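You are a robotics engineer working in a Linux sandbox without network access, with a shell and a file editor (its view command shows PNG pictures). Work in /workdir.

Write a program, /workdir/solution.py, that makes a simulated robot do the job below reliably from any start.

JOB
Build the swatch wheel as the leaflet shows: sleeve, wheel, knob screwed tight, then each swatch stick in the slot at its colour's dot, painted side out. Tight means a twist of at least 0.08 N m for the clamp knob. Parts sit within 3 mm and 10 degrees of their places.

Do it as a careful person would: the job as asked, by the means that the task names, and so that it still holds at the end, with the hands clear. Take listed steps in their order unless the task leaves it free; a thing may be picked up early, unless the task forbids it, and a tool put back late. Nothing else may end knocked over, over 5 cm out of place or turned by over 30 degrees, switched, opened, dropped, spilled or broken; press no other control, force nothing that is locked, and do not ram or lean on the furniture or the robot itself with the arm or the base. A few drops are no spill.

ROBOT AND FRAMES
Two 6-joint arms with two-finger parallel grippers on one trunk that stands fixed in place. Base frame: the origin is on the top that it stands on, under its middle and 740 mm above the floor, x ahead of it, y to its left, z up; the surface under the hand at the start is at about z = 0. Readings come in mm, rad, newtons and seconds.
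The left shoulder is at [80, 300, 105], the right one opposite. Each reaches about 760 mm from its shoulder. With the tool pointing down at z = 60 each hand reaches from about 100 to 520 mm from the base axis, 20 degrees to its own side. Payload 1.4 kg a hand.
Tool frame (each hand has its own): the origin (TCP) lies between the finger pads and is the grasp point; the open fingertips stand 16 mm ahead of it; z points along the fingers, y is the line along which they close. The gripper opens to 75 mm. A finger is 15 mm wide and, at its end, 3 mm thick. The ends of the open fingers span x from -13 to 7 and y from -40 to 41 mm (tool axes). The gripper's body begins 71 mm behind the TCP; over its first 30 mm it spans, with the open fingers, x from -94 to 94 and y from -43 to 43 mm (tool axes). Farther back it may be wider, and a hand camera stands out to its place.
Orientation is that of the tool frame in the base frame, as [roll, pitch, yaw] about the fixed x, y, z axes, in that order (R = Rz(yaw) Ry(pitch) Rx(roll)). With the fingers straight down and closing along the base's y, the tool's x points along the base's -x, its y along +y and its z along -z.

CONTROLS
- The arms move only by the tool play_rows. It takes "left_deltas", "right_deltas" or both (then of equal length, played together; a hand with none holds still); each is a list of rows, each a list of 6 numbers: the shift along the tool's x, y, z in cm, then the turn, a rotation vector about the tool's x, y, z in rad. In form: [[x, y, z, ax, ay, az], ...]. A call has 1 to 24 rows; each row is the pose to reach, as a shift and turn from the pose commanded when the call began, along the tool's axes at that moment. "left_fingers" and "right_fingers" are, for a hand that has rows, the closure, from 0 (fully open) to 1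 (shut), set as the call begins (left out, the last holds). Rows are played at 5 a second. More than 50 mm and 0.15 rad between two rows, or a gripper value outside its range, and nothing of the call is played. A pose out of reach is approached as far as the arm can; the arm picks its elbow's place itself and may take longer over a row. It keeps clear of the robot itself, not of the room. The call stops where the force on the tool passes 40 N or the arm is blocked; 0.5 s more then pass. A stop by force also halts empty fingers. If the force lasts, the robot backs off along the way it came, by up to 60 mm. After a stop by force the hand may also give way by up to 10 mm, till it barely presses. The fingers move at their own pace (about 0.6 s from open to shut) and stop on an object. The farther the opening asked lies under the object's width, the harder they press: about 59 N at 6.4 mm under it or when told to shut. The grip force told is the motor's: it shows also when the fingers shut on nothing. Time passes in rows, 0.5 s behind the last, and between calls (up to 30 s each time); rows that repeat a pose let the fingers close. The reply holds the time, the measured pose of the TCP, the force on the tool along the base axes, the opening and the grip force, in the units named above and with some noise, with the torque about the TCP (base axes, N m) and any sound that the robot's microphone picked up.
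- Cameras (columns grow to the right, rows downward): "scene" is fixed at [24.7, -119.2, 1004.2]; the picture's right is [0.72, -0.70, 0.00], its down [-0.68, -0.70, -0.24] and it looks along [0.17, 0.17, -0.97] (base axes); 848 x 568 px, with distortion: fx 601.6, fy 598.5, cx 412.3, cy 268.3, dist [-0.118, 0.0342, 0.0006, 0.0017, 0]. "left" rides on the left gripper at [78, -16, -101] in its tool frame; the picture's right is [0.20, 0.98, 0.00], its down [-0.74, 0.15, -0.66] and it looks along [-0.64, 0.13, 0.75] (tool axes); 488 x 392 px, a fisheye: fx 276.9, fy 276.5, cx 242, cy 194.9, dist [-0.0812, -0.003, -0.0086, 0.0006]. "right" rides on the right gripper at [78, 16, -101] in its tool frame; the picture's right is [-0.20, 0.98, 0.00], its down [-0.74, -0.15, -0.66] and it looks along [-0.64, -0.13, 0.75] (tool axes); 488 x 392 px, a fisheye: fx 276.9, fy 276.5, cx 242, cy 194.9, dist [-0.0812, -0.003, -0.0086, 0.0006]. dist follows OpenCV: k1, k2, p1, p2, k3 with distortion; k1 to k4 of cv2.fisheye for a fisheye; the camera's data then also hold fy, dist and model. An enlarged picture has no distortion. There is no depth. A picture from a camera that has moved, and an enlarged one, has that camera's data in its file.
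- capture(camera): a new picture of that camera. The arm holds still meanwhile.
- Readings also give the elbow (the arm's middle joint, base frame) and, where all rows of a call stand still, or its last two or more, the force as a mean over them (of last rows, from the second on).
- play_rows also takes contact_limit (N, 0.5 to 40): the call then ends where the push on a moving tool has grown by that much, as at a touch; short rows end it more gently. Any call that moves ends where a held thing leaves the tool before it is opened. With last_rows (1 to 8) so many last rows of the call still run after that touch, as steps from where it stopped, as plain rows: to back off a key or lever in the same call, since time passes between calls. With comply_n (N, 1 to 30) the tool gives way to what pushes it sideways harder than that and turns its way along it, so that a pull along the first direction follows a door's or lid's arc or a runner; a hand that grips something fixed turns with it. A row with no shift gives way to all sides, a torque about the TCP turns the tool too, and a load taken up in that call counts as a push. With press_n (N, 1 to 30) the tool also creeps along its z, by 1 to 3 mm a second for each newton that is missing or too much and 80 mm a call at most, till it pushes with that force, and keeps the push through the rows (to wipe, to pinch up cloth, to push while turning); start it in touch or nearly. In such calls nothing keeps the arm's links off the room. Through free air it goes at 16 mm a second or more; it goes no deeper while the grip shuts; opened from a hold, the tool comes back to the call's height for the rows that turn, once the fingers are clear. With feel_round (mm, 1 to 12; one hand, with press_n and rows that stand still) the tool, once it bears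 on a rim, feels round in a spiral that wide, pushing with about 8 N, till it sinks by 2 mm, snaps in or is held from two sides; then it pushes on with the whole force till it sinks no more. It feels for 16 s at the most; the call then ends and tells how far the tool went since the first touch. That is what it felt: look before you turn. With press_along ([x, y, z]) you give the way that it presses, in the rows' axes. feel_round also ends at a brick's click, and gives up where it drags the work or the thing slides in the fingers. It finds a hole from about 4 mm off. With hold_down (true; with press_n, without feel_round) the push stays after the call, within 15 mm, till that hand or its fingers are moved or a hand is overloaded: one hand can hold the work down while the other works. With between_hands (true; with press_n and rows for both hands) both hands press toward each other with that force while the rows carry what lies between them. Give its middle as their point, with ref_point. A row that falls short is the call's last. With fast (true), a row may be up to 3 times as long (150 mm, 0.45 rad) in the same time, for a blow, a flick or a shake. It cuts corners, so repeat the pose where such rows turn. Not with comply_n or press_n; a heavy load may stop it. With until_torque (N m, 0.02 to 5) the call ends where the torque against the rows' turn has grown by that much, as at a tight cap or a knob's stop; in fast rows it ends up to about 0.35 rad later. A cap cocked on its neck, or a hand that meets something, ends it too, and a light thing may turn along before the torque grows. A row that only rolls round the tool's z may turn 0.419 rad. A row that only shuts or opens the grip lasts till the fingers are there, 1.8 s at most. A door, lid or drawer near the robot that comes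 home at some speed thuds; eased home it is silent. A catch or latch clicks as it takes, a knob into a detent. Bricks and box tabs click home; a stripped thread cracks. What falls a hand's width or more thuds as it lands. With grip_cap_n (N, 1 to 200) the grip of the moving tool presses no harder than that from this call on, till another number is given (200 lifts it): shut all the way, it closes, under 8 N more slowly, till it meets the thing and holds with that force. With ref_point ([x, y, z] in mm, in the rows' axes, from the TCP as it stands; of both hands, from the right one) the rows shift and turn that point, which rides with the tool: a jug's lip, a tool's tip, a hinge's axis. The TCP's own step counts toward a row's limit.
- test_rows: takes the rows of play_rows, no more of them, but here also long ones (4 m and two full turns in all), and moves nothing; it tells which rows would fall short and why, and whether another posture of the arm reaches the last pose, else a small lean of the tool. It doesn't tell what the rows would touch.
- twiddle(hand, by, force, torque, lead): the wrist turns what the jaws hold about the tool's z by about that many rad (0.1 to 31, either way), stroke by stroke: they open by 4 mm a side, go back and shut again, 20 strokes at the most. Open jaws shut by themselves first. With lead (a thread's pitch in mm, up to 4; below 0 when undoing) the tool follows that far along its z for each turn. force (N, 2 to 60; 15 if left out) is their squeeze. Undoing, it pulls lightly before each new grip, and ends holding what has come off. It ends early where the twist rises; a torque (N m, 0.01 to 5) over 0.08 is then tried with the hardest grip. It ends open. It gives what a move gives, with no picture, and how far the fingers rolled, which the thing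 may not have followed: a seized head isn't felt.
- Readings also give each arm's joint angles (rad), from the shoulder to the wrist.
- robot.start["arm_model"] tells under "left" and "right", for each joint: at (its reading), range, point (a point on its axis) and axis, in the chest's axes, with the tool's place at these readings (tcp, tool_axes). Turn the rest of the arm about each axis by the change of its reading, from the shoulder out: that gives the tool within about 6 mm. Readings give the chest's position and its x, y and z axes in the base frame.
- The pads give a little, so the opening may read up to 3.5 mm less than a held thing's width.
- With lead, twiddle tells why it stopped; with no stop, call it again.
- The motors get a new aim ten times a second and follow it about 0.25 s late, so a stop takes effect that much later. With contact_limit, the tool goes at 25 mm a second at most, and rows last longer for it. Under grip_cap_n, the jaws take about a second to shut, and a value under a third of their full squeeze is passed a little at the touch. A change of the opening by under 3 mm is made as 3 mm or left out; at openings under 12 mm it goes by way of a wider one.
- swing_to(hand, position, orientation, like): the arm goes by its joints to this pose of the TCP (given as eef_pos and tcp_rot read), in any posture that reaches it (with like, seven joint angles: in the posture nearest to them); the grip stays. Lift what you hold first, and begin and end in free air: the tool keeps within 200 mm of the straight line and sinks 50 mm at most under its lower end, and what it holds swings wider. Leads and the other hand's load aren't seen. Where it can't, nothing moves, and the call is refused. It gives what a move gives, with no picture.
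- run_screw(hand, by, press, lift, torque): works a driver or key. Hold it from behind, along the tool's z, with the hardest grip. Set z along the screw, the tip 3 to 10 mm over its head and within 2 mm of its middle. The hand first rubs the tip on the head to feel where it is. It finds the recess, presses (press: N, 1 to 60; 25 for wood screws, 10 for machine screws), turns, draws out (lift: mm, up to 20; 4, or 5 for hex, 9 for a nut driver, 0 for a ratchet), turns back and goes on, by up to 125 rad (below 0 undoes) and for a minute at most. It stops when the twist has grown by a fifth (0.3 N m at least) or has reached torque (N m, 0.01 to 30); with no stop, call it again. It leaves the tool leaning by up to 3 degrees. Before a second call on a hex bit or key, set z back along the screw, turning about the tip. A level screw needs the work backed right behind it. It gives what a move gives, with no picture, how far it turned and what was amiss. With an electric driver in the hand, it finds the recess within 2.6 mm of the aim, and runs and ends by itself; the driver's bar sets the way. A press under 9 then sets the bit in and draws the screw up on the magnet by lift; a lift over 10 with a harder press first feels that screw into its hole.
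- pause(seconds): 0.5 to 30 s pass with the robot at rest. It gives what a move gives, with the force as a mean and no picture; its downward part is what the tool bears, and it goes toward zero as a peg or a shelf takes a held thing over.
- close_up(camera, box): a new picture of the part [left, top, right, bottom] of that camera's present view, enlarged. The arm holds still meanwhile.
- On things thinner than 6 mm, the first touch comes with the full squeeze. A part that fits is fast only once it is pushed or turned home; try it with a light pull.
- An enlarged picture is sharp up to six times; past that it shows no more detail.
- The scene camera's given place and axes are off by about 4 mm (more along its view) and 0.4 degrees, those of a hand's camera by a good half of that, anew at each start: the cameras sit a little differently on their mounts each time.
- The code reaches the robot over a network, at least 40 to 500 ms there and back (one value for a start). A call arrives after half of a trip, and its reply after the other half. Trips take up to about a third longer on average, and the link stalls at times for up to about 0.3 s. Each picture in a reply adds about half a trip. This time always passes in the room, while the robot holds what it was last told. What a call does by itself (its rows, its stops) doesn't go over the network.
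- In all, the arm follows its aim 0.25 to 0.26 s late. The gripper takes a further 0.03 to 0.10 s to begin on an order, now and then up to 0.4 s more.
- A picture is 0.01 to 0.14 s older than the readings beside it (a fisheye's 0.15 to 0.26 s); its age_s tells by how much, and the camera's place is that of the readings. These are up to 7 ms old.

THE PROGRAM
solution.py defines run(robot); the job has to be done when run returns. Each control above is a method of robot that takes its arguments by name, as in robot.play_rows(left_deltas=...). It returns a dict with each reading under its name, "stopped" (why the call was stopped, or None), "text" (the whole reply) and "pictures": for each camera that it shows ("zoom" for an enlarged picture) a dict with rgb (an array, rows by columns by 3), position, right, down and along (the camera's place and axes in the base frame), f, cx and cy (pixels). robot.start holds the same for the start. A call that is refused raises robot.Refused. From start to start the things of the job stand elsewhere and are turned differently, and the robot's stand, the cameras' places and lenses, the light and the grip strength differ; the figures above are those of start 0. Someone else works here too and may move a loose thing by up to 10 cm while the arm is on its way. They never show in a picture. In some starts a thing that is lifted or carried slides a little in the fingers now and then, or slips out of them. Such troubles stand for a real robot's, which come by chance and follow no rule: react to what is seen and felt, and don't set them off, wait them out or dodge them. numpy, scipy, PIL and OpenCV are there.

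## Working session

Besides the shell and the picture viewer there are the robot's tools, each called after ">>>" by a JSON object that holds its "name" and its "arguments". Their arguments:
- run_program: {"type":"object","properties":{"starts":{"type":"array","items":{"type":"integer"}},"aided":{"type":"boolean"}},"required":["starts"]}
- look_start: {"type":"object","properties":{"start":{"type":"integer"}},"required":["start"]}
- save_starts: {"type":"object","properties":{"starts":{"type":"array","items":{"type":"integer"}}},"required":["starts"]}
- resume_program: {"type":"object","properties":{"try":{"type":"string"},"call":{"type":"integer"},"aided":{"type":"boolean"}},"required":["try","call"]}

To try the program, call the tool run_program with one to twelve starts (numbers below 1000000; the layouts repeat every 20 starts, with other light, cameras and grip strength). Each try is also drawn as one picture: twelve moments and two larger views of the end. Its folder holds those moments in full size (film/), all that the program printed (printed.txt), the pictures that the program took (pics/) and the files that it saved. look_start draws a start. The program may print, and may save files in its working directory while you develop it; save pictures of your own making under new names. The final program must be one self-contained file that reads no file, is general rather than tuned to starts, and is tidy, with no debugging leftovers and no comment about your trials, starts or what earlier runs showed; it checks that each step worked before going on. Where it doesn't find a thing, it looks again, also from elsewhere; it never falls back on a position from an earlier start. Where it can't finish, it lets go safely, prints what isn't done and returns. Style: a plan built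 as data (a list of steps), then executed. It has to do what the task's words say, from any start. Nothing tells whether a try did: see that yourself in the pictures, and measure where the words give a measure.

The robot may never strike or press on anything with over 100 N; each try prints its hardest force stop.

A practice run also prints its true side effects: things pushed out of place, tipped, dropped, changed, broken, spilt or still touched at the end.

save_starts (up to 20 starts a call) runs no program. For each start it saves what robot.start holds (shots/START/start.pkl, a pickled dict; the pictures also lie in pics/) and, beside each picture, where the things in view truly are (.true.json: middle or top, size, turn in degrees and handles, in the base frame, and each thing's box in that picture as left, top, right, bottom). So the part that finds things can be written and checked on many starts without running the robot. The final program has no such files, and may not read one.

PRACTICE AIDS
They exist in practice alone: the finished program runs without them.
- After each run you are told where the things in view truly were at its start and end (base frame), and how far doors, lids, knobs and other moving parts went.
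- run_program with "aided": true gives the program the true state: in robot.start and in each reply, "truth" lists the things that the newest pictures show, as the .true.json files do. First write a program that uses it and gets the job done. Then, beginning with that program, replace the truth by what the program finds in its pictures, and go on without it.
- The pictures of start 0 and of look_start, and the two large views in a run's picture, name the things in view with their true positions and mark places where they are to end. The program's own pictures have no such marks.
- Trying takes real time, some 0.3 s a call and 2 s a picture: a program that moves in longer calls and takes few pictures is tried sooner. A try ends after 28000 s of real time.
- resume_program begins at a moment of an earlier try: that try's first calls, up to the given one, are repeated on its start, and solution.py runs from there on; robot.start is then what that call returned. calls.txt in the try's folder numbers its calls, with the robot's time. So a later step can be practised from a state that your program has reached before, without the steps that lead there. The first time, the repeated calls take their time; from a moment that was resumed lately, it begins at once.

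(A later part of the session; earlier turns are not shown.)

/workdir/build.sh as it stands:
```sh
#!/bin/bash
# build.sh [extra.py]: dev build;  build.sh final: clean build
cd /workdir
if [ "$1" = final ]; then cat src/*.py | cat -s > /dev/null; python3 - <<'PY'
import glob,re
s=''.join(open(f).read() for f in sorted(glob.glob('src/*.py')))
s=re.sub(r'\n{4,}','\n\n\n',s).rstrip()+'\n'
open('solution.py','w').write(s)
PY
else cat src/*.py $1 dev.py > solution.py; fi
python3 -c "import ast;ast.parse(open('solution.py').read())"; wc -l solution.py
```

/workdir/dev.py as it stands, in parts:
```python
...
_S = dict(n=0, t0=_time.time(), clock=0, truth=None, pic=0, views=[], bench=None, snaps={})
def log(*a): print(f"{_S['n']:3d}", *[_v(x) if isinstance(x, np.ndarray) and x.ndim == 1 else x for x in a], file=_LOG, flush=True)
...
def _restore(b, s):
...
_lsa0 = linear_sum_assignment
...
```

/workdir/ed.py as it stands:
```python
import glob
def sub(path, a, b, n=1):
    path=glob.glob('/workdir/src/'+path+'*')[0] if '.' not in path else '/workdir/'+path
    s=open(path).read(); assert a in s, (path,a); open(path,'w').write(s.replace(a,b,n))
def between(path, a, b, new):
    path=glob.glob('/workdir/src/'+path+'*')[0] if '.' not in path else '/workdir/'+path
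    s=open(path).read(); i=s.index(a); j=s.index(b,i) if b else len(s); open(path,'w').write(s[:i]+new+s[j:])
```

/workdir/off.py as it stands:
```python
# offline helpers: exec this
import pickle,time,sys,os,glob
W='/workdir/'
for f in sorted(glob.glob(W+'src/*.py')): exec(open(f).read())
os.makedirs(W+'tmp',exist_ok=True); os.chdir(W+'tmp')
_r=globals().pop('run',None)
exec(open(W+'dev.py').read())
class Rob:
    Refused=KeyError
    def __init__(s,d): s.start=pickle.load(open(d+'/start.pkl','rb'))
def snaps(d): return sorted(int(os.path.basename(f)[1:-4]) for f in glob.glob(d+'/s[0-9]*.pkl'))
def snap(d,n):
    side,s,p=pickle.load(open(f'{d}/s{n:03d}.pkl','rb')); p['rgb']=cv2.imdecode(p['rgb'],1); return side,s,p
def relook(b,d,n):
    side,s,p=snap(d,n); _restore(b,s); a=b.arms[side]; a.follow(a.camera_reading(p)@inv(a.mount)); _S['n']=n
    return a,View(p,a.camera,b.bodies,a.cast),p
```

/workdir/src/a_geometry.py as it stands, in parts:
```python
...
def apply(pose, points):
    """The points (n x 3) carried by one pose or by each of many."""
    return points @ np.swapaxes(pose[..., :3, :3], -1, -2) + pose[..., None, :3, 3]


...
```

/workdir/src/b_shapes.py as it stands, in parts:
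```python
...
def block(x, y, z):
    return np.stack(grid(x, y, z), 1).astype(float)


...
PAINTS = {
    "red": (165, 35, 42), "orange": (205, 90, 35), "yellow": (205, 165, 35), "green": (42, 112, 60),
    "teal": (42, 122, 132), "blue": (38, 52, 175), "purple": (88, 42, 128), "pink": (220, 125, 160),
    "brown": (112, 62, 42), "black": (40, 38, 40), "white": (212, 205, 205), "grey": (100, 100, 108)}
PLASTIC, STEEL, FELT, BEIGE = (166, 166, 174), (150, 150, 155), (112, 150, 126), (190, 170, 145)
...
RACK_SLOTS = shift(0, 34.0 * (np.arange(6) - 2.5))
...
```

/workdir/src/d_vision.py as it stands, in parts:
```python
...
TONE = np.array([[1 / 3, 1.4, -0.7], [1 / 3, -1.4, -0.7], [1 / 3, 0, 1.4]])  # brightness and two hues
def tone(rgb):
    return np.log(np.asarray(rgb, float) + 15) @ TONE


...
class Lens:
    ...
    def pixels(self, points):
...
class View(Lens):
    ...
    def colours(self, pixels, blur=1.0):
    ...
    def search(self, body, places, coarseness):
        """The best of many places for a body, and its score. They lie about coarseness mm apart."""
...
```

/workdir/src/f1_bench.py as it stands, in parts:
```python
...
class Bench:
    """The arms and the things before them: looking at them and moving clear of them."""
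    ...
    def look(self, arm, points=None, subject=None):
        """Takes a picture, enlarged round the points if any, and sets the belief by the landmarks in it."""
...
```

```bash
                    body.forget()
            if body.local is None:
                self.spot(view, body, anywhere)
        if "wheel" in names and bench.wheel in view.shown:
            self.balance(arm, view)

    def find(self, body):
        """Looks for one thing from many places, first round where it was last seen."""
        last = body.points.mean(0) if len(body.points) else (330, 0)
        x, y = np.clip(last[:2], (200, -300), (430, 330))
        near, far, aside = ("left", "right", 70) if y > 0 else ("right", "left", -70)
        places = [(near, (x, y), 180, 65), (near, (x, y), 180 - aside, 55), (far, (x, y), 180 + aside, 55),
                  *((side, (300, s * y), 180, 65) for y in (60, 230) for side, s in (("left", 1), ("right", -1)))]
        for place in places:
            with suppress(Setback):
                self.sweep(*place, [body.name], isinstance(body, Part))
            if body.known:
                return
        raise Setback(f"the {body.name} is not to be seen")

    def survey(self):
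        """Finds the board, the foot and the parts of the stack."""
        bench = self.bench
        for lookout in LOOKOUTS:
            with suppress(Setback):
                self.sweep(*lookout)
        for body in bench.things:
            if body.local is None and body not in bench.sticks:
                self.find(body)

    def read_racks(self):
        """Tells the sticks in the racks apart by their paint, judged against their bare shanks."""
        bench, tones = self.bench, []
        head, shank = (block([1.4], (-2.5, 0, 2.5), z) for z in ((50, 54, 58, 62, 66), (16, 20, 24)))
        for rack, arm in zip(bench.racks, bench.arms.values()):
            heads, shanks = apply(RACK_SLOTS, head), apply(RACK_SLOTS, shank)
            bench.face(arm, apply(rack.pose, np.vstack([*heads, rack.shape.points])), unit(rack.pose[:3, 0] + 0.8 * Z))
            view = bench.look(arm)
            if rack not in view.shown:
                bench.lose(bench.board)
                raise Setback("a rack is not where it should be")
            paint, bare = (tone(view.colours(view.pixels(apply(inv(arm.camera.pose) @ rack.pose, points))))
                           for points in (heads, shanks))
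            tones += list(np.median(paint, 1) - np.median(bare, (0, 1)) + tone(BEIGE))
        misfits = norm((tone(list(PAINTS.values()))[:, None] - tones) / (0.4, 0.25, 0.25), axis=-1)
        sticks, slots = linear_sum_assignment(misfits ** 2)
        if misfits[sticks, slots].max() > 4:
            raise Setback("the colours of the sticks are not clear")
        for stick, slot in zip(sticks, slots):
            bench.sticks[stick].rest(bench.rack_seats[slot])

    def unseen(self, parts):
        """Looks at the wheel from several sides. Gives those of these seated parts that never show."""
        bench, left = self.bench, set(parts)
        for side, azimuth in (("left", 130), ("right", 230), ("left", 80), ("right", 280)):
            points = apply(bench.wheel.pose, rod(75, 0, 75, 8))
            with suppress(Setback):
                bench.face(bench.arms[side], points, direction(azimuth, 45), (240, 300))
                view = bench.look(bench.arms[side], points)
                left -= {part for part in parts if part in left and view.observe(part, 0.5)}
            if not left:
                break
        return left

E
cat > src/g0_planner.py <<'E'

# ----------------------------------------------------------------------------------------- planner

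class Planner:
    """Chooses arm and grip for a part, and where to set it down between if no one grip will do."""

    LEG = 1.6  # the cost of carrying a part once more

    def __init__(self, bench):
        self.bench, self.arms = bench, list(bench.arms.values())

    def effort(self, arm, part, seat, ways):
        """For each of a part's spins in a seat and each grip: how hard it is to work there."""
        tools = (seat.pose() @ part.spins[:, None] @ np.array([g.pose for g in ways])).reshape(-1, 4, 4)
        openings = np.tile([g.opening for g in ways], len(part.spins))
        angles = arm.aim(shift(0, 0, np.array([0, seat.depth + 12]))[:, None] @ tools)
        margin = arm.chain.margin(angles).min(0) / DEG - 1
        points = self.bench.obstacles(arm, [part], other_hand=False)
        points = points[norm(points - seat.pose()[:3, 3], axis=1) < 300]
        ground = min(BOARD_TOP, apply(seat.pose(), part.shape.points)[:, 2].min())
        room = np.zeros(len(tools))
        for opening in set(openings[margin > 1]):
            k = np.nonzero((margin > 1) & (openings == opening))[0]
            raised = (shift(0, 0, np.linspace(0, seat.depth + 20, 3))[:, None] @ tools[k]).reshape(-1, 4, 4)
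            room[k] = self.bench.clearance(arm, raised, points, opening, False, ground).reshape(3, -1).min(0)
        reach = norm((seat.pose() - arm.chain.root)[:2, 3])
        cost = 2.5 / np.maximum(margin, 1) + 3 / np.maximum(room, 0.5) + (reach / 650) ** 4 + (angles[0, :, 5] / 5) ** 2
        return np.where(room > 0.5, cost, np.inf).reshape(len(part.spins), -1)

    def table(self, part, seat):
        """The least effort in a seat, for each arm and grip."""
        return np.array([self.effort(arm, part, seat, part.grips).min(0) for arm in self.arms])

    def free_spots(self, part, radius):
        """Places on the board with this much room round them."""
        board = self.bench.board
        points = self.bench.obstacles(self.arms[0], [part], other_hand=False)
        return [spot for spot in shift(*grid(np.arange(-60, 61, 40), np.arange(-240, 241, 60)))
                if (np.abs(spot[:2, 3]) + radius < BOARD_SIZE / 2).all()
                and norm((points - (board.pose @ spot)[:3, 3])[:, :2], axis=1).min() > radius + 20]

    def spare_seats(self, part):
        """Where a part may wait: a stick either way round in a free slot, others on the board."""
        bench = self.bench
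        if part in bench.sticks:
            taken = [stick.pose[:3, 3] for stick in bench.sticks if stick.known and stick is not part]
            free = [seat for seat in bench.rack_seats + bench.wheel_seats
                    if norm(taken - seat.pose()[:3, 3], axis=1).min() > 8]
            return [seat._replace(local=seat.local @ turn) for seat in free for turn in turns(180)]
        spots = self.free_spots(part, norm(part.shape.points[:, :2], axis=1).max())
        return [Seat(bench.board, spot @ turn, 0.0, 0.0)
                for spot in spots for turn in turns(360 if len(part.spins) > 1 else 60)]

    def prospects(self, part, goal, spare):
        """The seats to go by, the goal first, with their tables and the cost of going on from each."""
        seats = [goal] + (self.spare_seats(part) if spare else [])
        tables = np.array([self.table(part, seat) for seat in seats])
        liking = np.array([g.cost for g in part.grips])
        legs = (tables[:, None] + tables + liking).min((2, 3)) + self.LEG
        values = np.r_[0, np.full(len(seats) - 1, np.inf)]
        for _ in range(2):
            values = np.minimum(values, (legs + values).min(1))
        return seats, tables + liking, values

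    def choose_grip(self, part, goal):
        """The arm, the spin of the part and the grip with which to take it from where it is."""
        here = part.seat if part.sunk else Seat(part, np.eye(4), 0.0, 0.0)
        efforts = np.array([self.effort(arm, part, here, part.grips) for arm in self.arms])
        efforts += self.bench.whim(efforts.shape)
        for spare in (False, True):
            _, tables, values = self.prospects(part, goal, spare)
            costs = efforts + (tables + values[:, None, None]).min(0)[:, None]
            if costs.min() < 1.8 * self.LEG:
                break
        if not np.isfinite(costs.min()):
            raise Setback(f"no grip on the {part.name} leads to its place")
        arm, turn, grip = np.unravel_index(np.argmin(costs), costs.shape)
        return self.arms[arm], part.spins[turn], part.grips[grip]

    def choose_seat(self, arm, part, goal):
        """Where to take a part as it now lies in the hand, and its spin there; None if nowhere will do."""
        grip = part.grip._replace(pose=inv(part.local))
        for spare in (False, True):
            seats, _, values = self.prospects(part, goal, True) if spare else ([goal], None, np.zeros(1))
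            costs = np.array([self.effort(arm, part, seat, [grip])[:, 0] for seat in seats]) + values[:, None]
            costs += self.bench.whim(costs.shape)
            if costs.min() < 1.8 * self.LEG:
                break
        seat, turn = np.unravel_index(np.argmin(costs), costs.shape)
        return (seats[seat], part.spins[turn]) if np.isfinite(costs.min()) else None

    def choose_stroke(self, knob, seat):
        """The arm and grip that turn a knob farthest in one call, and the knob's spins along that stroke."""
        spins, strokes = turns(7.5), []
        for arm in self.arms:
            for grip in knob.grips:
                angles = arm.aim(seat.pose() @ spins @ grip.pose)
                order = np.argsort(angles[:, 5])
                for run in np.split(order, np.nonzero(arm.chain.margin(angles[order]) < 4 * DEG)[0]):
                    spare = max(0, len(run) - 25) // 2
                    strokes.append((len(run) - 20 * grip.cost, arm, grip, spins[run[1 + spare:][:24]]))
        return max(strokes, key=lambda stroke: stroke[0])[1:]

E
cat > src/h_job.py <<'E'

# --------------------------------------------------------------------------------------------- job

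HOVER = 32.0  # how far above its goal a hand stops to look
AIMS = shift(*np.transpose([(0, 0), (0, 0), (0.9, 0), (-0.9, 0), (0, 1), (0, -1)]))  # tried in turn at a mouth
SEATING_TWIST = 0.15  # N m; a stroke on the knob ends here
PROOF_TWIST = 0.22  # N m as read: the 0.08 that are asked, the wrist's friction and a margin
TRIES = 8  # for each step of the plan


class Placing(namedtuple("Placing", "arm part seat spun")):
    """A part in a hand, on its way into a seat."""

    def tool(self, height, aside=np.eye(4)):
        return self.seat.pose(height) @ aside @ self.spun @ inv(self.part.local)

    def approach(self, aside):
        """The pose over the seat from which a nod of the shoulder leads to its mouth."""
        arm, seat = self.arm, self.seat
        return arm.tools(arm.nodded(arm.aim(self.tool(seat.mouth, aside)), seat.mouth - seat.depth - 4))

    @property
    def height(self):
        return seen_from(self.seat.pose(), self.part.pose[:3, 3])[2]


class Job:
    """The steps of the plan, and the handling of the parts that they are made of."""

    def __init__(self, robot):
        self.bench = bench = Bench(robot)
        self.scout, self.planner = Scout(bench), Planner(bench)
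        stack = {"sleeve": (FOOT_TOP, POST_SHOULDER), "wheel": (FOOT_TOP + SLEEVE_HEIGHT, POST_SHOULDER),
                 "knob": (THREAD_START, POST_TOP - 2)}
        self.goals = {name: Seat(bench.foot, shift(0, 0, z), POST_TOP - z, mouth - z)
                      for name, (z, mouth) in stack.items()}
        self.goals.update(zip(PAINTS, bench.wheel_seats))
        self.tight = False
        for stick, seat in zip(bench.sticks, bench.rack_seats):
            stick.rest(seat)  # in any order, until their colours are read

    # ----------------------------------------------------------------------------------- handling

    def see(self, hands, part, seat=None):
        """Takes enlarged pictures of a part and its seat. Gives the bodies found, and those missed."""
        bench, shown, missed = self.bench, set(), set()
        bodies = [part, seat.parent] if seat and seat.depth else [part]
        for hand in hands:
            view = bench.look(hand, np.vstack([body.points for body in bodies]), part)
            if not view.observe(part) and bench.holder(part):
                view.observe_moved(part, (part, spread((5, 0.5, 5), (1, 10, 3)), inv(part.local)))
            shown, missed = shown | view.shown, missed | view.missed
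        base = {body for body in bench.things if body in bodies[1:] or body is bench.wheel and body.parent in bodies}
        if (base - {part}) & missed and not base & shown:
            bench.lose(bench.board, bench.foot)
            raise Setback(f"the {seat.parent.name} is not where it was")
        return shown, missed - shown

    def let_go(self, arm, seat=None, spun=np.eye(4)):
        """Opens the fingers. The part is then in this seat, or else has to be looked for."""
        part, arm.held = arm.held, None
        if seat:
            part.rest(seat, spun)
        else:
            self.bench.lose(part)
        arm.set_fingers(part.grip.opening)
        arm.drag.fade(0)

    def rise(self, arm, height):
        """Lifts a hand, and its part so far clear of the seat. A part that sticks must not lift the board."""
        start, part = arm.tool.pose, arm.held
        sunk = part.sunk if part else 0.0
        if sunk > 4:
            arm.glide(shift(0, 0, 14) @ start, 4, free=False)
            if arm.tool.pose[2, 3] < start[2, 3] + 7:
                self.let_go(arm)
                raise Setback(f"the {part.name} sticks")
        arm.glide(shift(0, 0, sunk + height) @ start, 7, free=not sunk)

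    def pick(self, part, goal):
        bench, seat = self.bench, part.seat if part.sunk else None
        arm, spun, grip = self.planner.choose_grip(part, goal)

        def target():
            """A part that leans in its slot is gripped square to the slot, or it would jam there."""
            tool = part.pose @ spun @ grip.pose
            square = seat.pose() @ spun @ grip.pose if seat else tool
            return square @ shift(*seen_from(square, tool[:3, 3]) * (1, 0, 1))

        bench.park(bench.other(arm))
        bench.travel(arm, shift(0, 0, HOVER) @ target(), grip.opening)
        for tolerance in (1.0, 0.7):
            if not seat:
                part.doubt(spread((2, 2, 0), (0, 0, 3)), part.level(part.pose))
            if part in self.see([arm], part, seat)[1] and not seat:
                bench.lose(part)
                raise Setback(f"the {part.name} is not where it was")
            arm.settle(target(), np.zeros(3), tolerance, 3)
        offset = untwist(inv(arm.tool.pose) @ part.pose @ spun @ grip.pose) * (1, 0, 1, 0, 1, 0)
        arm.held, part.grip, part.seat = part, grip, None
        part.attach(arm.tool, twist(offset) @ inv(spun @ grip.pose), spread((1, 0.4, 1), (1.5, 2, 2)), spun @ grip.pose)
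        arm.set_fingers(0, grip_cap_n=200)
        if not max(1, grip.width - 5) < arm.width < grip.width + 5:
            self.let_go(arm)
            raise Setback(f"the fingers have missed the {part.name}")
        arm.drag.fade(0)
        self.rise(arm, HOVER - 10)

    def watch(self, placing):
        """Brings the other hand's camera to see a seat from another side. Gives the hands that see it."""
        bench, (arm, _, seat, _) = self.bench, placing
        watcher, mouth = bench.other(arm), seat.pose(seat.depth)
        sight = unit(arm.camera.pose[:3, 3] - mouth[:3, 3])
        try:
            tool = bench.viewpoint(
                watcher, apply(mouth, rod(7, 2, 14, 4)), lambda eye: 2 * (eye @ sight) ** 2 + 4 * (eye[:, 2] - 0.5) ** 2,
                (240, 290, 340, 390), arm.aim(placing.tool(np.linspace(0, seat.depth + 30, 3))))
            bench.travel(watcher, tool, watcher.FULL_WIDTH)
        except Setback:
            bench.park(watcher)
            return [arm]
        return [arm, watcher]

    def measure(self, placing, hands):
        """Sees how a part lies in the hand and to its seat."""
        arm, part, seat, _ = placing
        if arm.width < 1 or part not in self.see(hands, part, seat)[0]:
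            raise Setback(f"the {part.name} does not show in the hand")
        if np.isinf(self.planner.effort(arm, part, seat, [part.grip._replace(pose=inv(part.local))]).min()):
            raise Setback(f"the {part.name} has slid in the fingers")

    def insert(self, placing, hands, aside):
        """Aims a part at its seat and lowers it. Tells whether it has gone in."""
        arm, part, seat, _ = placing
        if seat.depth:
            arm.settle(placing.approach(aside), part.local[:3, 3], 1.2, 2)
            self.measure(placing, hands)
            arm.settle(placing.approach(aside), part.local[:3, 3], 0.3)
            drop = placing.height - seat.mouth + 11
            arm.steer(np.linspace(arm.angles, arm.nodded(arm.angles, drop), int(drop / 3) + 1)[1:], False)
        for height in np.linspace(seat.mouth - 11, -2, max(2, int(np.ceil(seat.mouth / 25)) + 1))[1:]:
            if seat.mouth > 20 and placing.height > height + 35:
                break
            arm.glide(placing.tool(height), 4, free=False)
        self.bench.jostle()
        return placing.height < max(seat.mouth - 7, 3)

    def centre_wheel(self, placing):
        """Eases the wheel back toward the middle of its play, by the stick that is held in it."""
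        wheel = self.bench.wheel
        angle = np.clip(untwist(wheel.local)[5], -3 * DEG, 3 * DEG)
        if abs(angle) > 1.5 * DEG:
            placing.arm.glide(placing.tool(-1, shift(0, -1.3 * angle * SLOT_RADIUS)), 2, free=False)
            wheel.local = wheel.local @ spin(2, -0.7 * angle)
            self.bench.jostle(2)

    def put(self, arm, goal):
        """Takes the part in a hand to its goal, or to a seat from where another grip will."""
        bench, part = self.bench, arm.held
        choice = self.planner.choose_seat(arm, part, goal)
        if not choice:
            return self.lay_down(arm)
        placing, seat = Placing(arm, part, *choice), choice[0]
        bench.park(bench.other(arm))
        bench.travel(arm, placing.tool(seat.depth + 15))
        part.last_seat = seat
        part.doubt(spread((1.5, 0.1, 1.5), (0.2, 3, 0.5)), inv(part.local))
        hands = self.watch(placing) if seat.depth else [arm]
        self.measure(placing, hands)
        for aside in AIMS:
            if self.insert(placing, hands, aside):
                break
            self.rise(arm, 6)
            arm.tool.doubt(2 * arm.SLACK)
            part.doubt(spread((0.7, 0.1, 0.7), (0.2, 1.5, 0.5)), inv(part.local))
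        else:
            raise Setback(f"the {part.name} does not go in")
        if seat is goal and seat.parent is bench.wheel:
            self.centre_wheel(placing)
        self.let_go(arm, *choice)
        self.rise(arm, HOVER + 5)
        if part not in self.see(hands, part, seat)[0]:
            bench.lose(part)

    def lay_down(self, arm):
        """Lowers a part onto a free spot of the board, as it lies in the hand, and lets go."""
        bench, part = self.bench, arm.held
        bottom = np.r_[part.points.mean(0)[:2], min(body.points[:, 2].min() for body in arm.bodies) - 1]
        spots = bench.board.pose @ np.reshape(self.planner.free_spots(part, part.shape.radius), (-1, 4, 4))
        tools = shift(*(spots[:, :3, 3] - bottom).T) @ arm.tool.pose
        room = bench.clearance(arm, tools, bench.obstacles(arm, other_hand=False), part.grip.opening)
        ease = np.minimum(arm.chain.margin(arm.aim(tools)) / DEG, 4 * room)
        if ease.max(initial=0) < 2:
            raise Setback(f"there is no room to lay the {part.name} down")
        bench.park(bench.other(arm))
        bench.travel(arm, shift(0, 0, HOVER) @ tools[np.argmax(ease)])
        arm.glide(tools[np.argmax(ease)], 4, free=False)
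        self.let_go(arm)
        self.rise(arm, HOVER + 25)

    def wind(self, arm, axis, tools):
        """Turns the knob in the fingers through one stroke. Tells whether it has borne the proof twist."""
        try:
            arm.steer(arm.aim(tools), False, until_torque=SEATING_TWIST)
        except Stop:
            for _ in range(30):
                step = arm.aim(axis @ spin(2, -1.3 * DEG) @ inv(axis) @ arm.tool.pose) - arm.aim(arm.tool.pose)
                if arm.chain.margin(arm.angles + step) < 2 * DEG:
                    break
                arm.play(np.tile(arm.origin + step, (4, 1)), grip_cap_n=35)
                if arm.torque[2] > PROOF_TWIST:
                    return True
        return False

    def recover(self):
        """After a setback: opens fingers that hold nothing, and lifts the hands out of the work."""
        bench = self.bench
        for arm in bench.arms.values():
            arm.sent = None
            if arm.held and arm.width < 1:
                self.let_go(arm)
            elif not arm.held and not arm.opening:
                arm.set_fingers(arm.width + 25)
            with suppress(Setback):
                if arm.held and arm.held.sunk:
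                    self.rise(arm, 15)
            if bench.clearance(arm, arm.tool.pose[None], bench.obstacles(arm))[0] < 20:
                self.rise(arm, HOVER + 5)
            arm.regain_command()

    # -------------------------------------------------------------------------------------- steps

    def survey(self):
        self.scout.survey()
        self.scout.read_racks()

    def fit(self, name):
        """Brings a part to its place, from wherever it is."""
        bench, part, goal = self.bench, self.bench.parts[name], self.goals[name]
        for _ in range(10):
            if not (bench.board.known and bench.foot.known):
                self.scout.survey()
            elif bench.holder(part):
                self.put(bench.holder(part), goal)
            elif not part.known:
                self.scout.find(part)
            elif part.seat is not goal:
                self.pick(part, goal)
            else:
                return
        raise Setback(f"the {name} does not stay in its place")

    def tighten(self, name):
        """Screws the knob down, stroke by stroke, until it sits on the hub and bears the proof twist."""
        self.fit(name)
        bench, knob = self.bench, self.bench.parts[name]
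        home = Seat(bench.foot, shift(0, 0, bench.wheel.local[2, 3] + HUB_TOP - 0.7), 0.0, 0.0)
        arm, grip, stroke = self.planner.choose_stroke(knob, home)
        knob.attach(bench.foot, shift(0, 0, knob.local[2, 3]), spread((0.4, 0.4, 1.5), 0.5))
        bench.park(bench.other(arm))
        bench.travel(arm, shift(0, 0, HOVER) @ home.pose() @ stroke[0] @ grip.pose, grip.opening)
        proved = False
        for _ in range(int(1.5 * 2 * np.pi * THREAD_TURNS / (7.5 * DEG * len(stroke)))):
            self.see([arm], knob, self.goals[name])
            self.tight = proved and seen_from(home.pose(), knob.pose[:3, 3])[2] < 1.7
            if self.tight:
                return self.rise(arm, HOVER + 5)
            tools = home.pose() @ stroke @ grip.pose
            arm.settle(tools[0], np.zeros(3), 0.7, 2)
            arm.set_fingers(0, 9, grip_cap_n=20)
            if abs(arm.width - grip.width) > 4:
                bench.lose(knob)
                raise Setback("the fingers have missed the knob")
            proved = self.wind(arm, home.pose(), shift(0, 0, -2) @ tools[1:])
            arm.set_fingers(grip.opening)
            arm.regain_command()
            back = arm.aim(tools)
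            arm.steer(back[np.abs(back[:, 5] - arm.angles[5]).argmin()::-1], True)
            knob.doubt(spread((0.1, 0.1, 0.7), 0.1))
            bench.jostle()
        raise Setback("the knob does not get tight")

    def inspect(self):
        """Looks whether every stick still stands in its slot. One that does not counts as lost."""
        bench = self.bench
        seated = [stick for stick in bench.sticks if stick.known and stick.seat is self.goals[stick.name]]
        for stick in seated:
            stick.rest(stick.seat)
        bench.lose(*self.scout.unseen(seated))

    def empty_hands(self):
        for arm in self.bench.arms.values():
            if arm.held:
                if not self.bench.board.known:
                    self.scout.survey()
                self.lay_down(arm)

    def withdraw(self):
        self.empty_hands()
        for arm in self.bench.arms.values():
            self.bench.park(arm)

    def attempt(self, action, *subject):
        """Carries out a step, and begins it anew after each setback. Tells whether it has worked."""
        for self.bench.setbacks in range(TRIES):
            try:
                if self.bench.setbacks:
                    self.recover()
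                action(self, *subject)
                return True
            except (Setback, ValueError) as setback:
                print(f"{' '.join([action.__name__, *subject])}: {setback}")
        with suppress(Setback):
            self.recover()
        return False

    def undone(self):
        loose = [name for name, part in self.bench.parts.items() if part.seat is not self.goals[name]]
        return [f"{name} not fitted" for name in loose] + ([] if self.tight else ["knob not tight"])

E
cat > src/i_plan.py <<'E'

# -------------------------------------------------------------------------------------------- plan

Step = namedtuple("Step", "action subject vital")  # nothing more is built once a vital step has failed
STICKS = ("pink", "purple", "blue", "teal", "grey", "white", "black", "brown", "green", "yellow", "orange", "red")

PLAN = [
    Step(Job.survey, (), True),
    Step(Job.fit, ("sleeve",), True),
    Step(Job.fit, ("wheel",), True),
    Step(Job.fit, ("knob",), True),
    Step(Job.tighten, ("knob",), True),
    *(Step(Job.fit, (colour,), False) for colour in STICKS),
    Step(Job.inspect, (), False),
    *(Step(Job.fit, (colour,), False) for colour in STICKS),  # those that the inspection has not found in place
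]


def run(robot):
    job = Job(robot)
    for step in PLAN:
        if not job.attempt(step.action, *step.subject):
            if step.vital or not job.attempt(Job.empty_hands):
                break
    job.attempt(Job.withdraw)
    undone = job.undone()
    print(f"Not done: {', '.join(undone)}." if undone else "The swatch wheel is built.")
E
python3 - <<'E'
import sys; sys.path.insert(0,'/workdir')
from ed import *
sub('b_','WHEEL_SLOTS = WHEEL_SPOKES @ shift(62.0, 0, SLOT_FLOOR)','SLOT_RADIUS = 62.0\nWHEEL_SLOTS = WHEEL_SPOKES @ shift(SLOT_RADIUS, 0, SLOT_FLOOR)')
# ---- dev
sub('dev.py','''    parts={k: (p.grip and tuple(p.grip), p.seat and (ix(p.seat.parent), *p.seat[1:])) for k, p in b.parts.items()},''','''    parts={k: (p.grip and tuple(p.grip), p.seat and (ix(p.seat.parent), *p.seat[1:])) for k, p in b.parts.items()},
                last={k: p.last_seat and (ix(p.last_seat.parent), *p.last_seat[1:]) for k, p in b.parts.items()}, leaflet=b.leaflet,
                ghosts=[None if t.known else t.last_points for t in b.things],''')
sub('dev.py','''    for k, d in s['arms'].items():''','''    for k, p in b.parts.items():
        t = s.get('last', {}).get(k); p.last_seat = Seat(nodes[t[0]], *t[1:]) if t else p.seat
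    b.leaflet = s.get('leaflet', b.board.pose[0, 3] + 129 if b.board.known else np.inf)
    for t, g in zip(b.things, s.get('ghosts', [])):
        if g is not None: t.last_points = g
    for k, d in s['arms'].items():''')
sub('dev.py','''r['stopped'] or '', *extra)''','''*_off(self), r['stopped'] or '', *[e[:60] for e in extra])''')
sub('dev.py','''def _flush():''','''def _off(arm):
    p = _S.get('placing')
    if p and p.arm is arm and arm.held is p.part and p.seat.parent.known:
        o = untwist(inv(p.seat.pose() @ p.spun) @ p.part.pose) / spread(1, 1)
        if norm(o[:2]) < 15: return ['off', o]
    return []
def _flush():''')
between('dev.py',"@_wrap(Planner, 'choose_seat')","@_wrap(Arm, 'steer')",'''@_wrap(Planner, 'choose_seat')
def _(old, self, arm, part, goal):
    t = _time.time(); r = old(self, arm, part, goal)
    if not r: log('PLAN seat NONE'); return r
    T = r[0].pose() @ r[1] @ inv(part.local); _S['placing'] = Placing(arm, part, *r)
    log('PLAN seat', r[0].parent.name, 'goal' if r[0] is goal else 'SPARE', _brief(r[0].pose()), 'q', np.degrees(arm.aim(T)).round(), f'{_time.time()-t:.1f}s'); return r
@_wrap(Setback, '__init__')
def _(old, self, *a):
    old(self, *a); log('SETBACK', str(self)[:110])
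@_wrap(Job, 'attempt')
def _(old, self, action, *subject):
    if action.__name__ == 'fit' and self.bench.parts[subject[0]].seat is self.goals[subject[0]]: return old(self, action, *subject)
    log('=====', action.__name__, *subject)
    def traced(*a):
        try: return action(*a)
        except ValueError:
            import traceback; log('CRASH', traceback.format_exc()); raise
    traced.__name__ = action.__name__
    r = old(self, traced, *subject)
    if not r: log('GIVEUP')
    return r
@_wrap(Job, 'insert')
def _(old, self, placing, hands, aside):
    r = old(self, placing, hands, aside)
    if not r: log('BLOCKED', placing.part.name, len(hands))
    return r
@_wrap(Job, 'put')
def _(old, self, arm, goal):
    part = arm.held; old(self, arm, goal)
    log('released' if part.known else 'UNSEEN', part.name, *([untwist(inv(part.seat.pose()) @ part.pose) / spread(1, 1)] if part.known else []), 'wheelspin', round(untwist(self.bench.wheel.local)[5] / DEG, 1), _truth(part.name, 'wheel', 'knob'))
@_wrap(Job, 'wind')
def _(old, self, arm, *a):
    r = old(self, arm, *a); b = self.bench; log('STROKED', r, round(b.parts['knob'].local[2, 3] - b.wheel.local[2, 3] - HUB_TOP, 1), _truth('knob', 'wheel', 'foot')); return r
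@_wrap(Job, 'centre_wheel')
def _(old, self, p):
    a = untwist(self.bench.wheel.local)[5] / DEG
    if abs(a) > 1.5: log('CENTRE', round(a, 1))
    old(self, p)
@_wrap(Job, 'watch')
def _(old, self, p):
    r = old(self, p)
    if len(r) < 2: log('NOWATCHER')
    return r
@_wrap(Scout, 'unseen')
def _(old, self, parts):
    r = old(self, parts); log('INSPECTED, unseen:', [p.name for p in r]); return r
_lsa0 = linear_sum_assignment
def linear_sum_assignment(m):
    i, j = _lsa0(m); log('MISFIT', np.sqrt(m[i, j]), j.tolist()); return i, j
''')
sub('dev.py',"if 'run' in globals():","if 'run' in globals():")
sub('dev.py','''            for t in b.things: log(''','''            log('TRUTH', *[f"{_short(t['name'])}:{t['centre']}/{t['yaw']:.0f}/{t.get('tilt')}".replace('.0', '').replace(' ', '') for t in _S['truth'] or []])
            for t in b.things: log(''')
# ---- mock
sub('mock.py','def _spot(self,view,body):','def _spot(self,view,body,anywhere):')
sub('mock.py','''    body.attach(None,p,spread(1,1)); return True
Bench.spot=_spot;''','''    body.attach(None,p,spread(1,1)); self.bench.leaflet=459; return True
Scout.spot=_spot;''')
sub('mock.py','Job.balance','Scout.balance')
sub('mock.py','''    return np.arange(12),np.array([np.argmin([abs(s.pose()[1,3]-YS[c]) for s in b.rack_seats]) for c in PAINTS])''','''    return np.arange(12),np.array([np.argmin([abs(s.pose()[1,3]-YS[c]) for s in b.rack_seats]) for c in PAINTS])
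def _rr(self):
    for i,j in zip(*linear_sum_assignment(0)): self.bench.sticks[i].rest(self.bench.rack_seats[j])
Scout.read_racks=_rr
_w0=Job.wind
def _wind(self,*a):
    r=_w0(self,*a)
    if r: self.bench.parts['knob'].local[2,3]=97.5
    return r
Job.wind=_wind''')
E
./build.sh && time python3 mock.py 0; grep -E "SETBACK|CRASH|SPARE|NOWATCH|clock|Error" tmp/m/log.txt | cut -c1-150 | head -20
```

```text
1939 solution.py
The swatch wheel is built.
159 SETBACK the left arm: the torque has grown
228 PLAN seat rack SPARE [227.0 -262.0 8.0 0.0 0.0 -0.0] q [6.0 -22.0 120.0 83.0 8.0 96.0] 0.4s
282 PLAN seat wheel SPARE [295.0 -32.0 75.0 0.0 0.0 -90.0] q [-61.0 19.0 67.0 77.0 -28.0 -57.0] 0.4s
409 PLAN seat wheel SPARE [295.0 -32.0 75.0 0.0 0.0 90.0] q [56.0 6.0 83.0 71.0 26.0 51.0] 0.4s
558 clock 933.5999999999957 real 26 cpu 38
real	0m27.212s
user	0m38.056s
sys	0m0.658s
```

```bash
cd /workdir && cat >> off.py <<'E'
def relook_full(b,d,n,subject=None):
    side,s,p=snap(d,n); _restore(b,s); a=b.arms[side]; _S['n']=n
    a.call=lambda *x,**k:{'pictures':{side:p,'zoom':p}}
    return a,b.look(a,None,subject),p
E
cat > tmp/col.py <<'E'
exec(open('/workdir/off.py').read())
import re
allT=[]
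head, shank = (block([1.4], (-2.5, 0, 2.5), z) for z in ((50, 54, 58, 62, 66), (16, 20, 24)))
heads, shanks = apply(RACK_SLOTS, head), apply(RACK_SLOTS, shank)
for d in sorted(glob.glob('/workdir/runs/017_start*')+glob.glob('/workdir/runs/015_start*')):
    L=open(d+'/log.txt').read(); n=int(re.search(r'(\d+) MISFIT',L)[1]); pics=[k for k in snaps(d) if k<=n][-2:]
    b=Bench(Rob(d)); tones=[]; racks=[]
    for k,rack in zip(pics,b.racks):
        arm,view,p=relook_full(b,d,k); assert rack in view.shown
        paint, bare = (tone(view.colours(view.pixels(apply(inv(arm.camera.pose) @ rack.pose, points)))) for points in (heads, shanks))
        tones += list(np.median(paint, 1) - np.median(bare, (0, 1)) + tone(BEIGE))
    tones=np.array(tones); M=norm((tone(list(PAINTS.values()))[:, None] - tones) / (0.4, 0.25, 0.25), axis=-1)**2
    i,j=_lsa0(M); best=M[i,j].sum(); alt=[]
    for a in range(12):
        N=M.copy(); N[a,j[a]]=1e3; ii,jj=_lsa0(N); alt.append(N[ii,jj].sum()-best)
    print(d[-11:], round(best,1), 'max',np.sqrt(M[i,j].max()).round(1),'margin', round(min(alt),1), list(PAINTS)[np.argmin(alt)]); allT.append(tones[j])
allT=np.array(allT); m=allT.mean(0); sd=allT.std(0)
for k,c in enumerate(PAINTS): print(c, PAINTS[c], (np.exp(m[k]@inv(TONE))-15).round(), sd[k])
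E
python3 tmp/col.py
python3 - <<'E'
import re,glob,collections
c=collections.Counter()
for f in glob.glob('/workdir/runs/017_start*/log.txt'):
    mode=None
    for l in open(f):
        if 'PLAN grip' in l: mode='pick' if l.split()[3] not in('sleeve','wheel','knob') else None
        if 'PLAN seat' in l: mode=None
        m=re.search(r'(ok|FAIL) (\w+) n(\d+) s([\d.]+)',l)
        if m and mode and m[2] in('rack',): c[m[1],m[2],int(m[3])//20*20]+=1
print(sorted(c.items()))
E
```

```text
/015_start0 21.9 max 2.1 margin 5.1 black
/015_start4 20.2 max 2.1 margin 4.7 black
/015_start6 17.5 max 1.9 margin 5.1 black
/015_start7 23.2 max 2.4 margin 4.6 black
/015_start9 21.7 max 2.1 margin 4.5 black
017_start22 21.4 max 2.0 margin 4.5 black
017_start25 20.4 max 2.1 margin 5.1 black
017_start27 21.2 max 2.0 margin 4.5 black
017_start28 26.6 max 2.7 margin 4.3 black
017_start30 21.7 max 2.2 margin 4.6 black
017_start31 20.7 max 2.0 margin 4.5 black
017_start32 20.2 max 2.0 margin 5.0 black
017_start33 28.2 max 2.9 margin 4.2 black
017_start34 19.4 max 1.9 margin 5.1 black
017_start35 20.1 max 2.0 margin 4.9 black
017_start36 25.8 max 2.6 margin 4.6 black
017_start37 21.5 max 2.1 margin 4.5 black
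red (165, 35, 42) [170.  57.  45.] [0.02 0.04 0.03]
orange (205, 90, 35) [264. 115.  40.] [0.02 0.02 0.05]
yellow (205, 165, 35) [267. 212.  50.] [0.02 0.01 0.06]
green (42, 112, 60) [ 52. 106.  56.] [0.02 0.05 0.01]
teal (42, 122, 132) [ 64. 136. 125.] [0.04 0.08 0.06]
blue (38, 52, 175) [ 57.  67. 201.] [0.03 0.02 0.05]
purple (88, 42, 128) [ 89.  54. 107.] [0.04 0.02 0.03]
pink (220, 125, 160) [271. 163. 171.] [0.02 0.01 0.01]
brown (112, 62, 42) [131.  78.  45.] [0.03 0.02 0.03]
black (40, 38, 40) [69. 63. 51.] [0.03 0.01 0.01]
white (212, 205, 205) [281. 270. 245.] [0.02 0.01 0.01]
grey (100, 100, 108) [113. 107.  94.] [0.02 0.01 0.01]
[(('FAIL', 'rack', 0), 1), (('FAIL', 'rack', 40), 2), (('FAIL', 'rack', 60), 7), (('FAIL', 'rack', 80), 3), (('FAIL', 'rack', 100), 11), (('FAIL', 'rack', 120), 9), (('FAIL', 'rack', 140), 12), (('ok', 'rack', 0), 8), (('ok', 'rack', 20), 23), (('ok', 'rack', 40), 3), (('ok', 'rack', 60), 66), (('ok', 'rack', 80), 82), (('ok', 'rack', 100), 63), (('ok', 'rack', 120), 17), (('ok', 'rack', 140), 6)]
```

```bash
cd /workdir && python3 - <<'E'
from ed import *
sub('f2_','''np.median(bare, (0, 1)) + tone(BEIGE))
        misfits = norm((tone(list(PAINTS.values()))[:, None] - tones) / (0.4, 0.25, 0.25), axis=-1)''','''np.median(bare, (0, 1)))
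        differences = tone(list(PAINTS.values()))[:, None] - tones
        misfits = norm((differences - differences.mean((0, 1))) / (0.3, 0.25, 0.25), axis=-1)''')
sub('tmp/col.py',"M=norm((tone(list(PAINTS.values()))[:, None] - tones) / (0.4, 0.25, 0.25), axis=-1)**2","D=tone(list(PAINTS.values()))[:, None] - tones; M=norm((D-D.mean((0,1))) / (0.3, 0.25, 0.25), axis=-1)**2")
import re,glob,collections
for f in sorted(glob.glob('/workdir/runs/017_start*/log.txt')):
    mode=None; out=[]
    for l in open(f):
        if 'PLAN grip' in l: mode='pick' if l.split()[3] not in('sleeve','wheel','knob') else None
        if 'PLAN seat' in l: mode=None
        m=re.search(r'(\d+) +(FAIL) (\w+) n(\d+) s([\d.]+)',l)
        if m and mode and m[3] in('rack',): out.append(f'{m[1]}:n{m[4]}s{m[5]}')
    print(f[-10:-8],' '.join(out[:10]))
E
python3 tmp/col.py | head -17 | cut -c1-60 | paste - - 
```

```text
22 
25 
27 
28 
30 503:n127s0.07 503:n126s0.44 506:n104s0.08 506:n103s0.27 513:n153s0.08 513:n153s0.13 516:n106s0.00 516:n108s0.14 519:n104s0.03 519:n105s0.16
31 
32 
33 
34 
35 
36 495:n131s0.23 495:n131s0.23 499:n124s0.13 499:n125s0.12 509:n154s0.19 509:n154s0.53 512:n106s0.14 512:n104s0.14 516:n108s0.12 516:n108s0.11
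37 
/015_start0 11.1 max 1.8 margin 8.8 black	/015_start4 10.7 max 1.9 margin 8.1 black
/015_start6 8.8 max 1.7 margin 8.8 black	/015_start7 12.5 max 2.1 margin 8.1 black
/015_start9 12.5 max 1.8 margin 7.9 black	017_start22 12.1 max 1.9 margin 7.8 black
017_start25 11.2 max 1.8 margin 8.9 black	017_start27 12.6 max 1.9 margin 7.8 black
017_start28 16.7 max 2.2 margin 7.5 black	017_start30 13.2 max 2.1 margin 8.0 black
017_start31 10.0 max 1.8 margin 7.8 black	017_start32 10.2 max 1.8 margin 8.7 black
017_start33 18.4 max 2.4 margin 7.3 black	017_start34 10.0 max 1.7 margin 8.8 black
017_start35 11.3 max 1.8 margin 8.5 black	017_start36 15.0 max 2.1 margin 8.0 black
017_start37 10.7 max 1.9 margin 7.9 black	
```

```bash
cd /workdir && ./build.sh
```

```text
1940 solution.py
```

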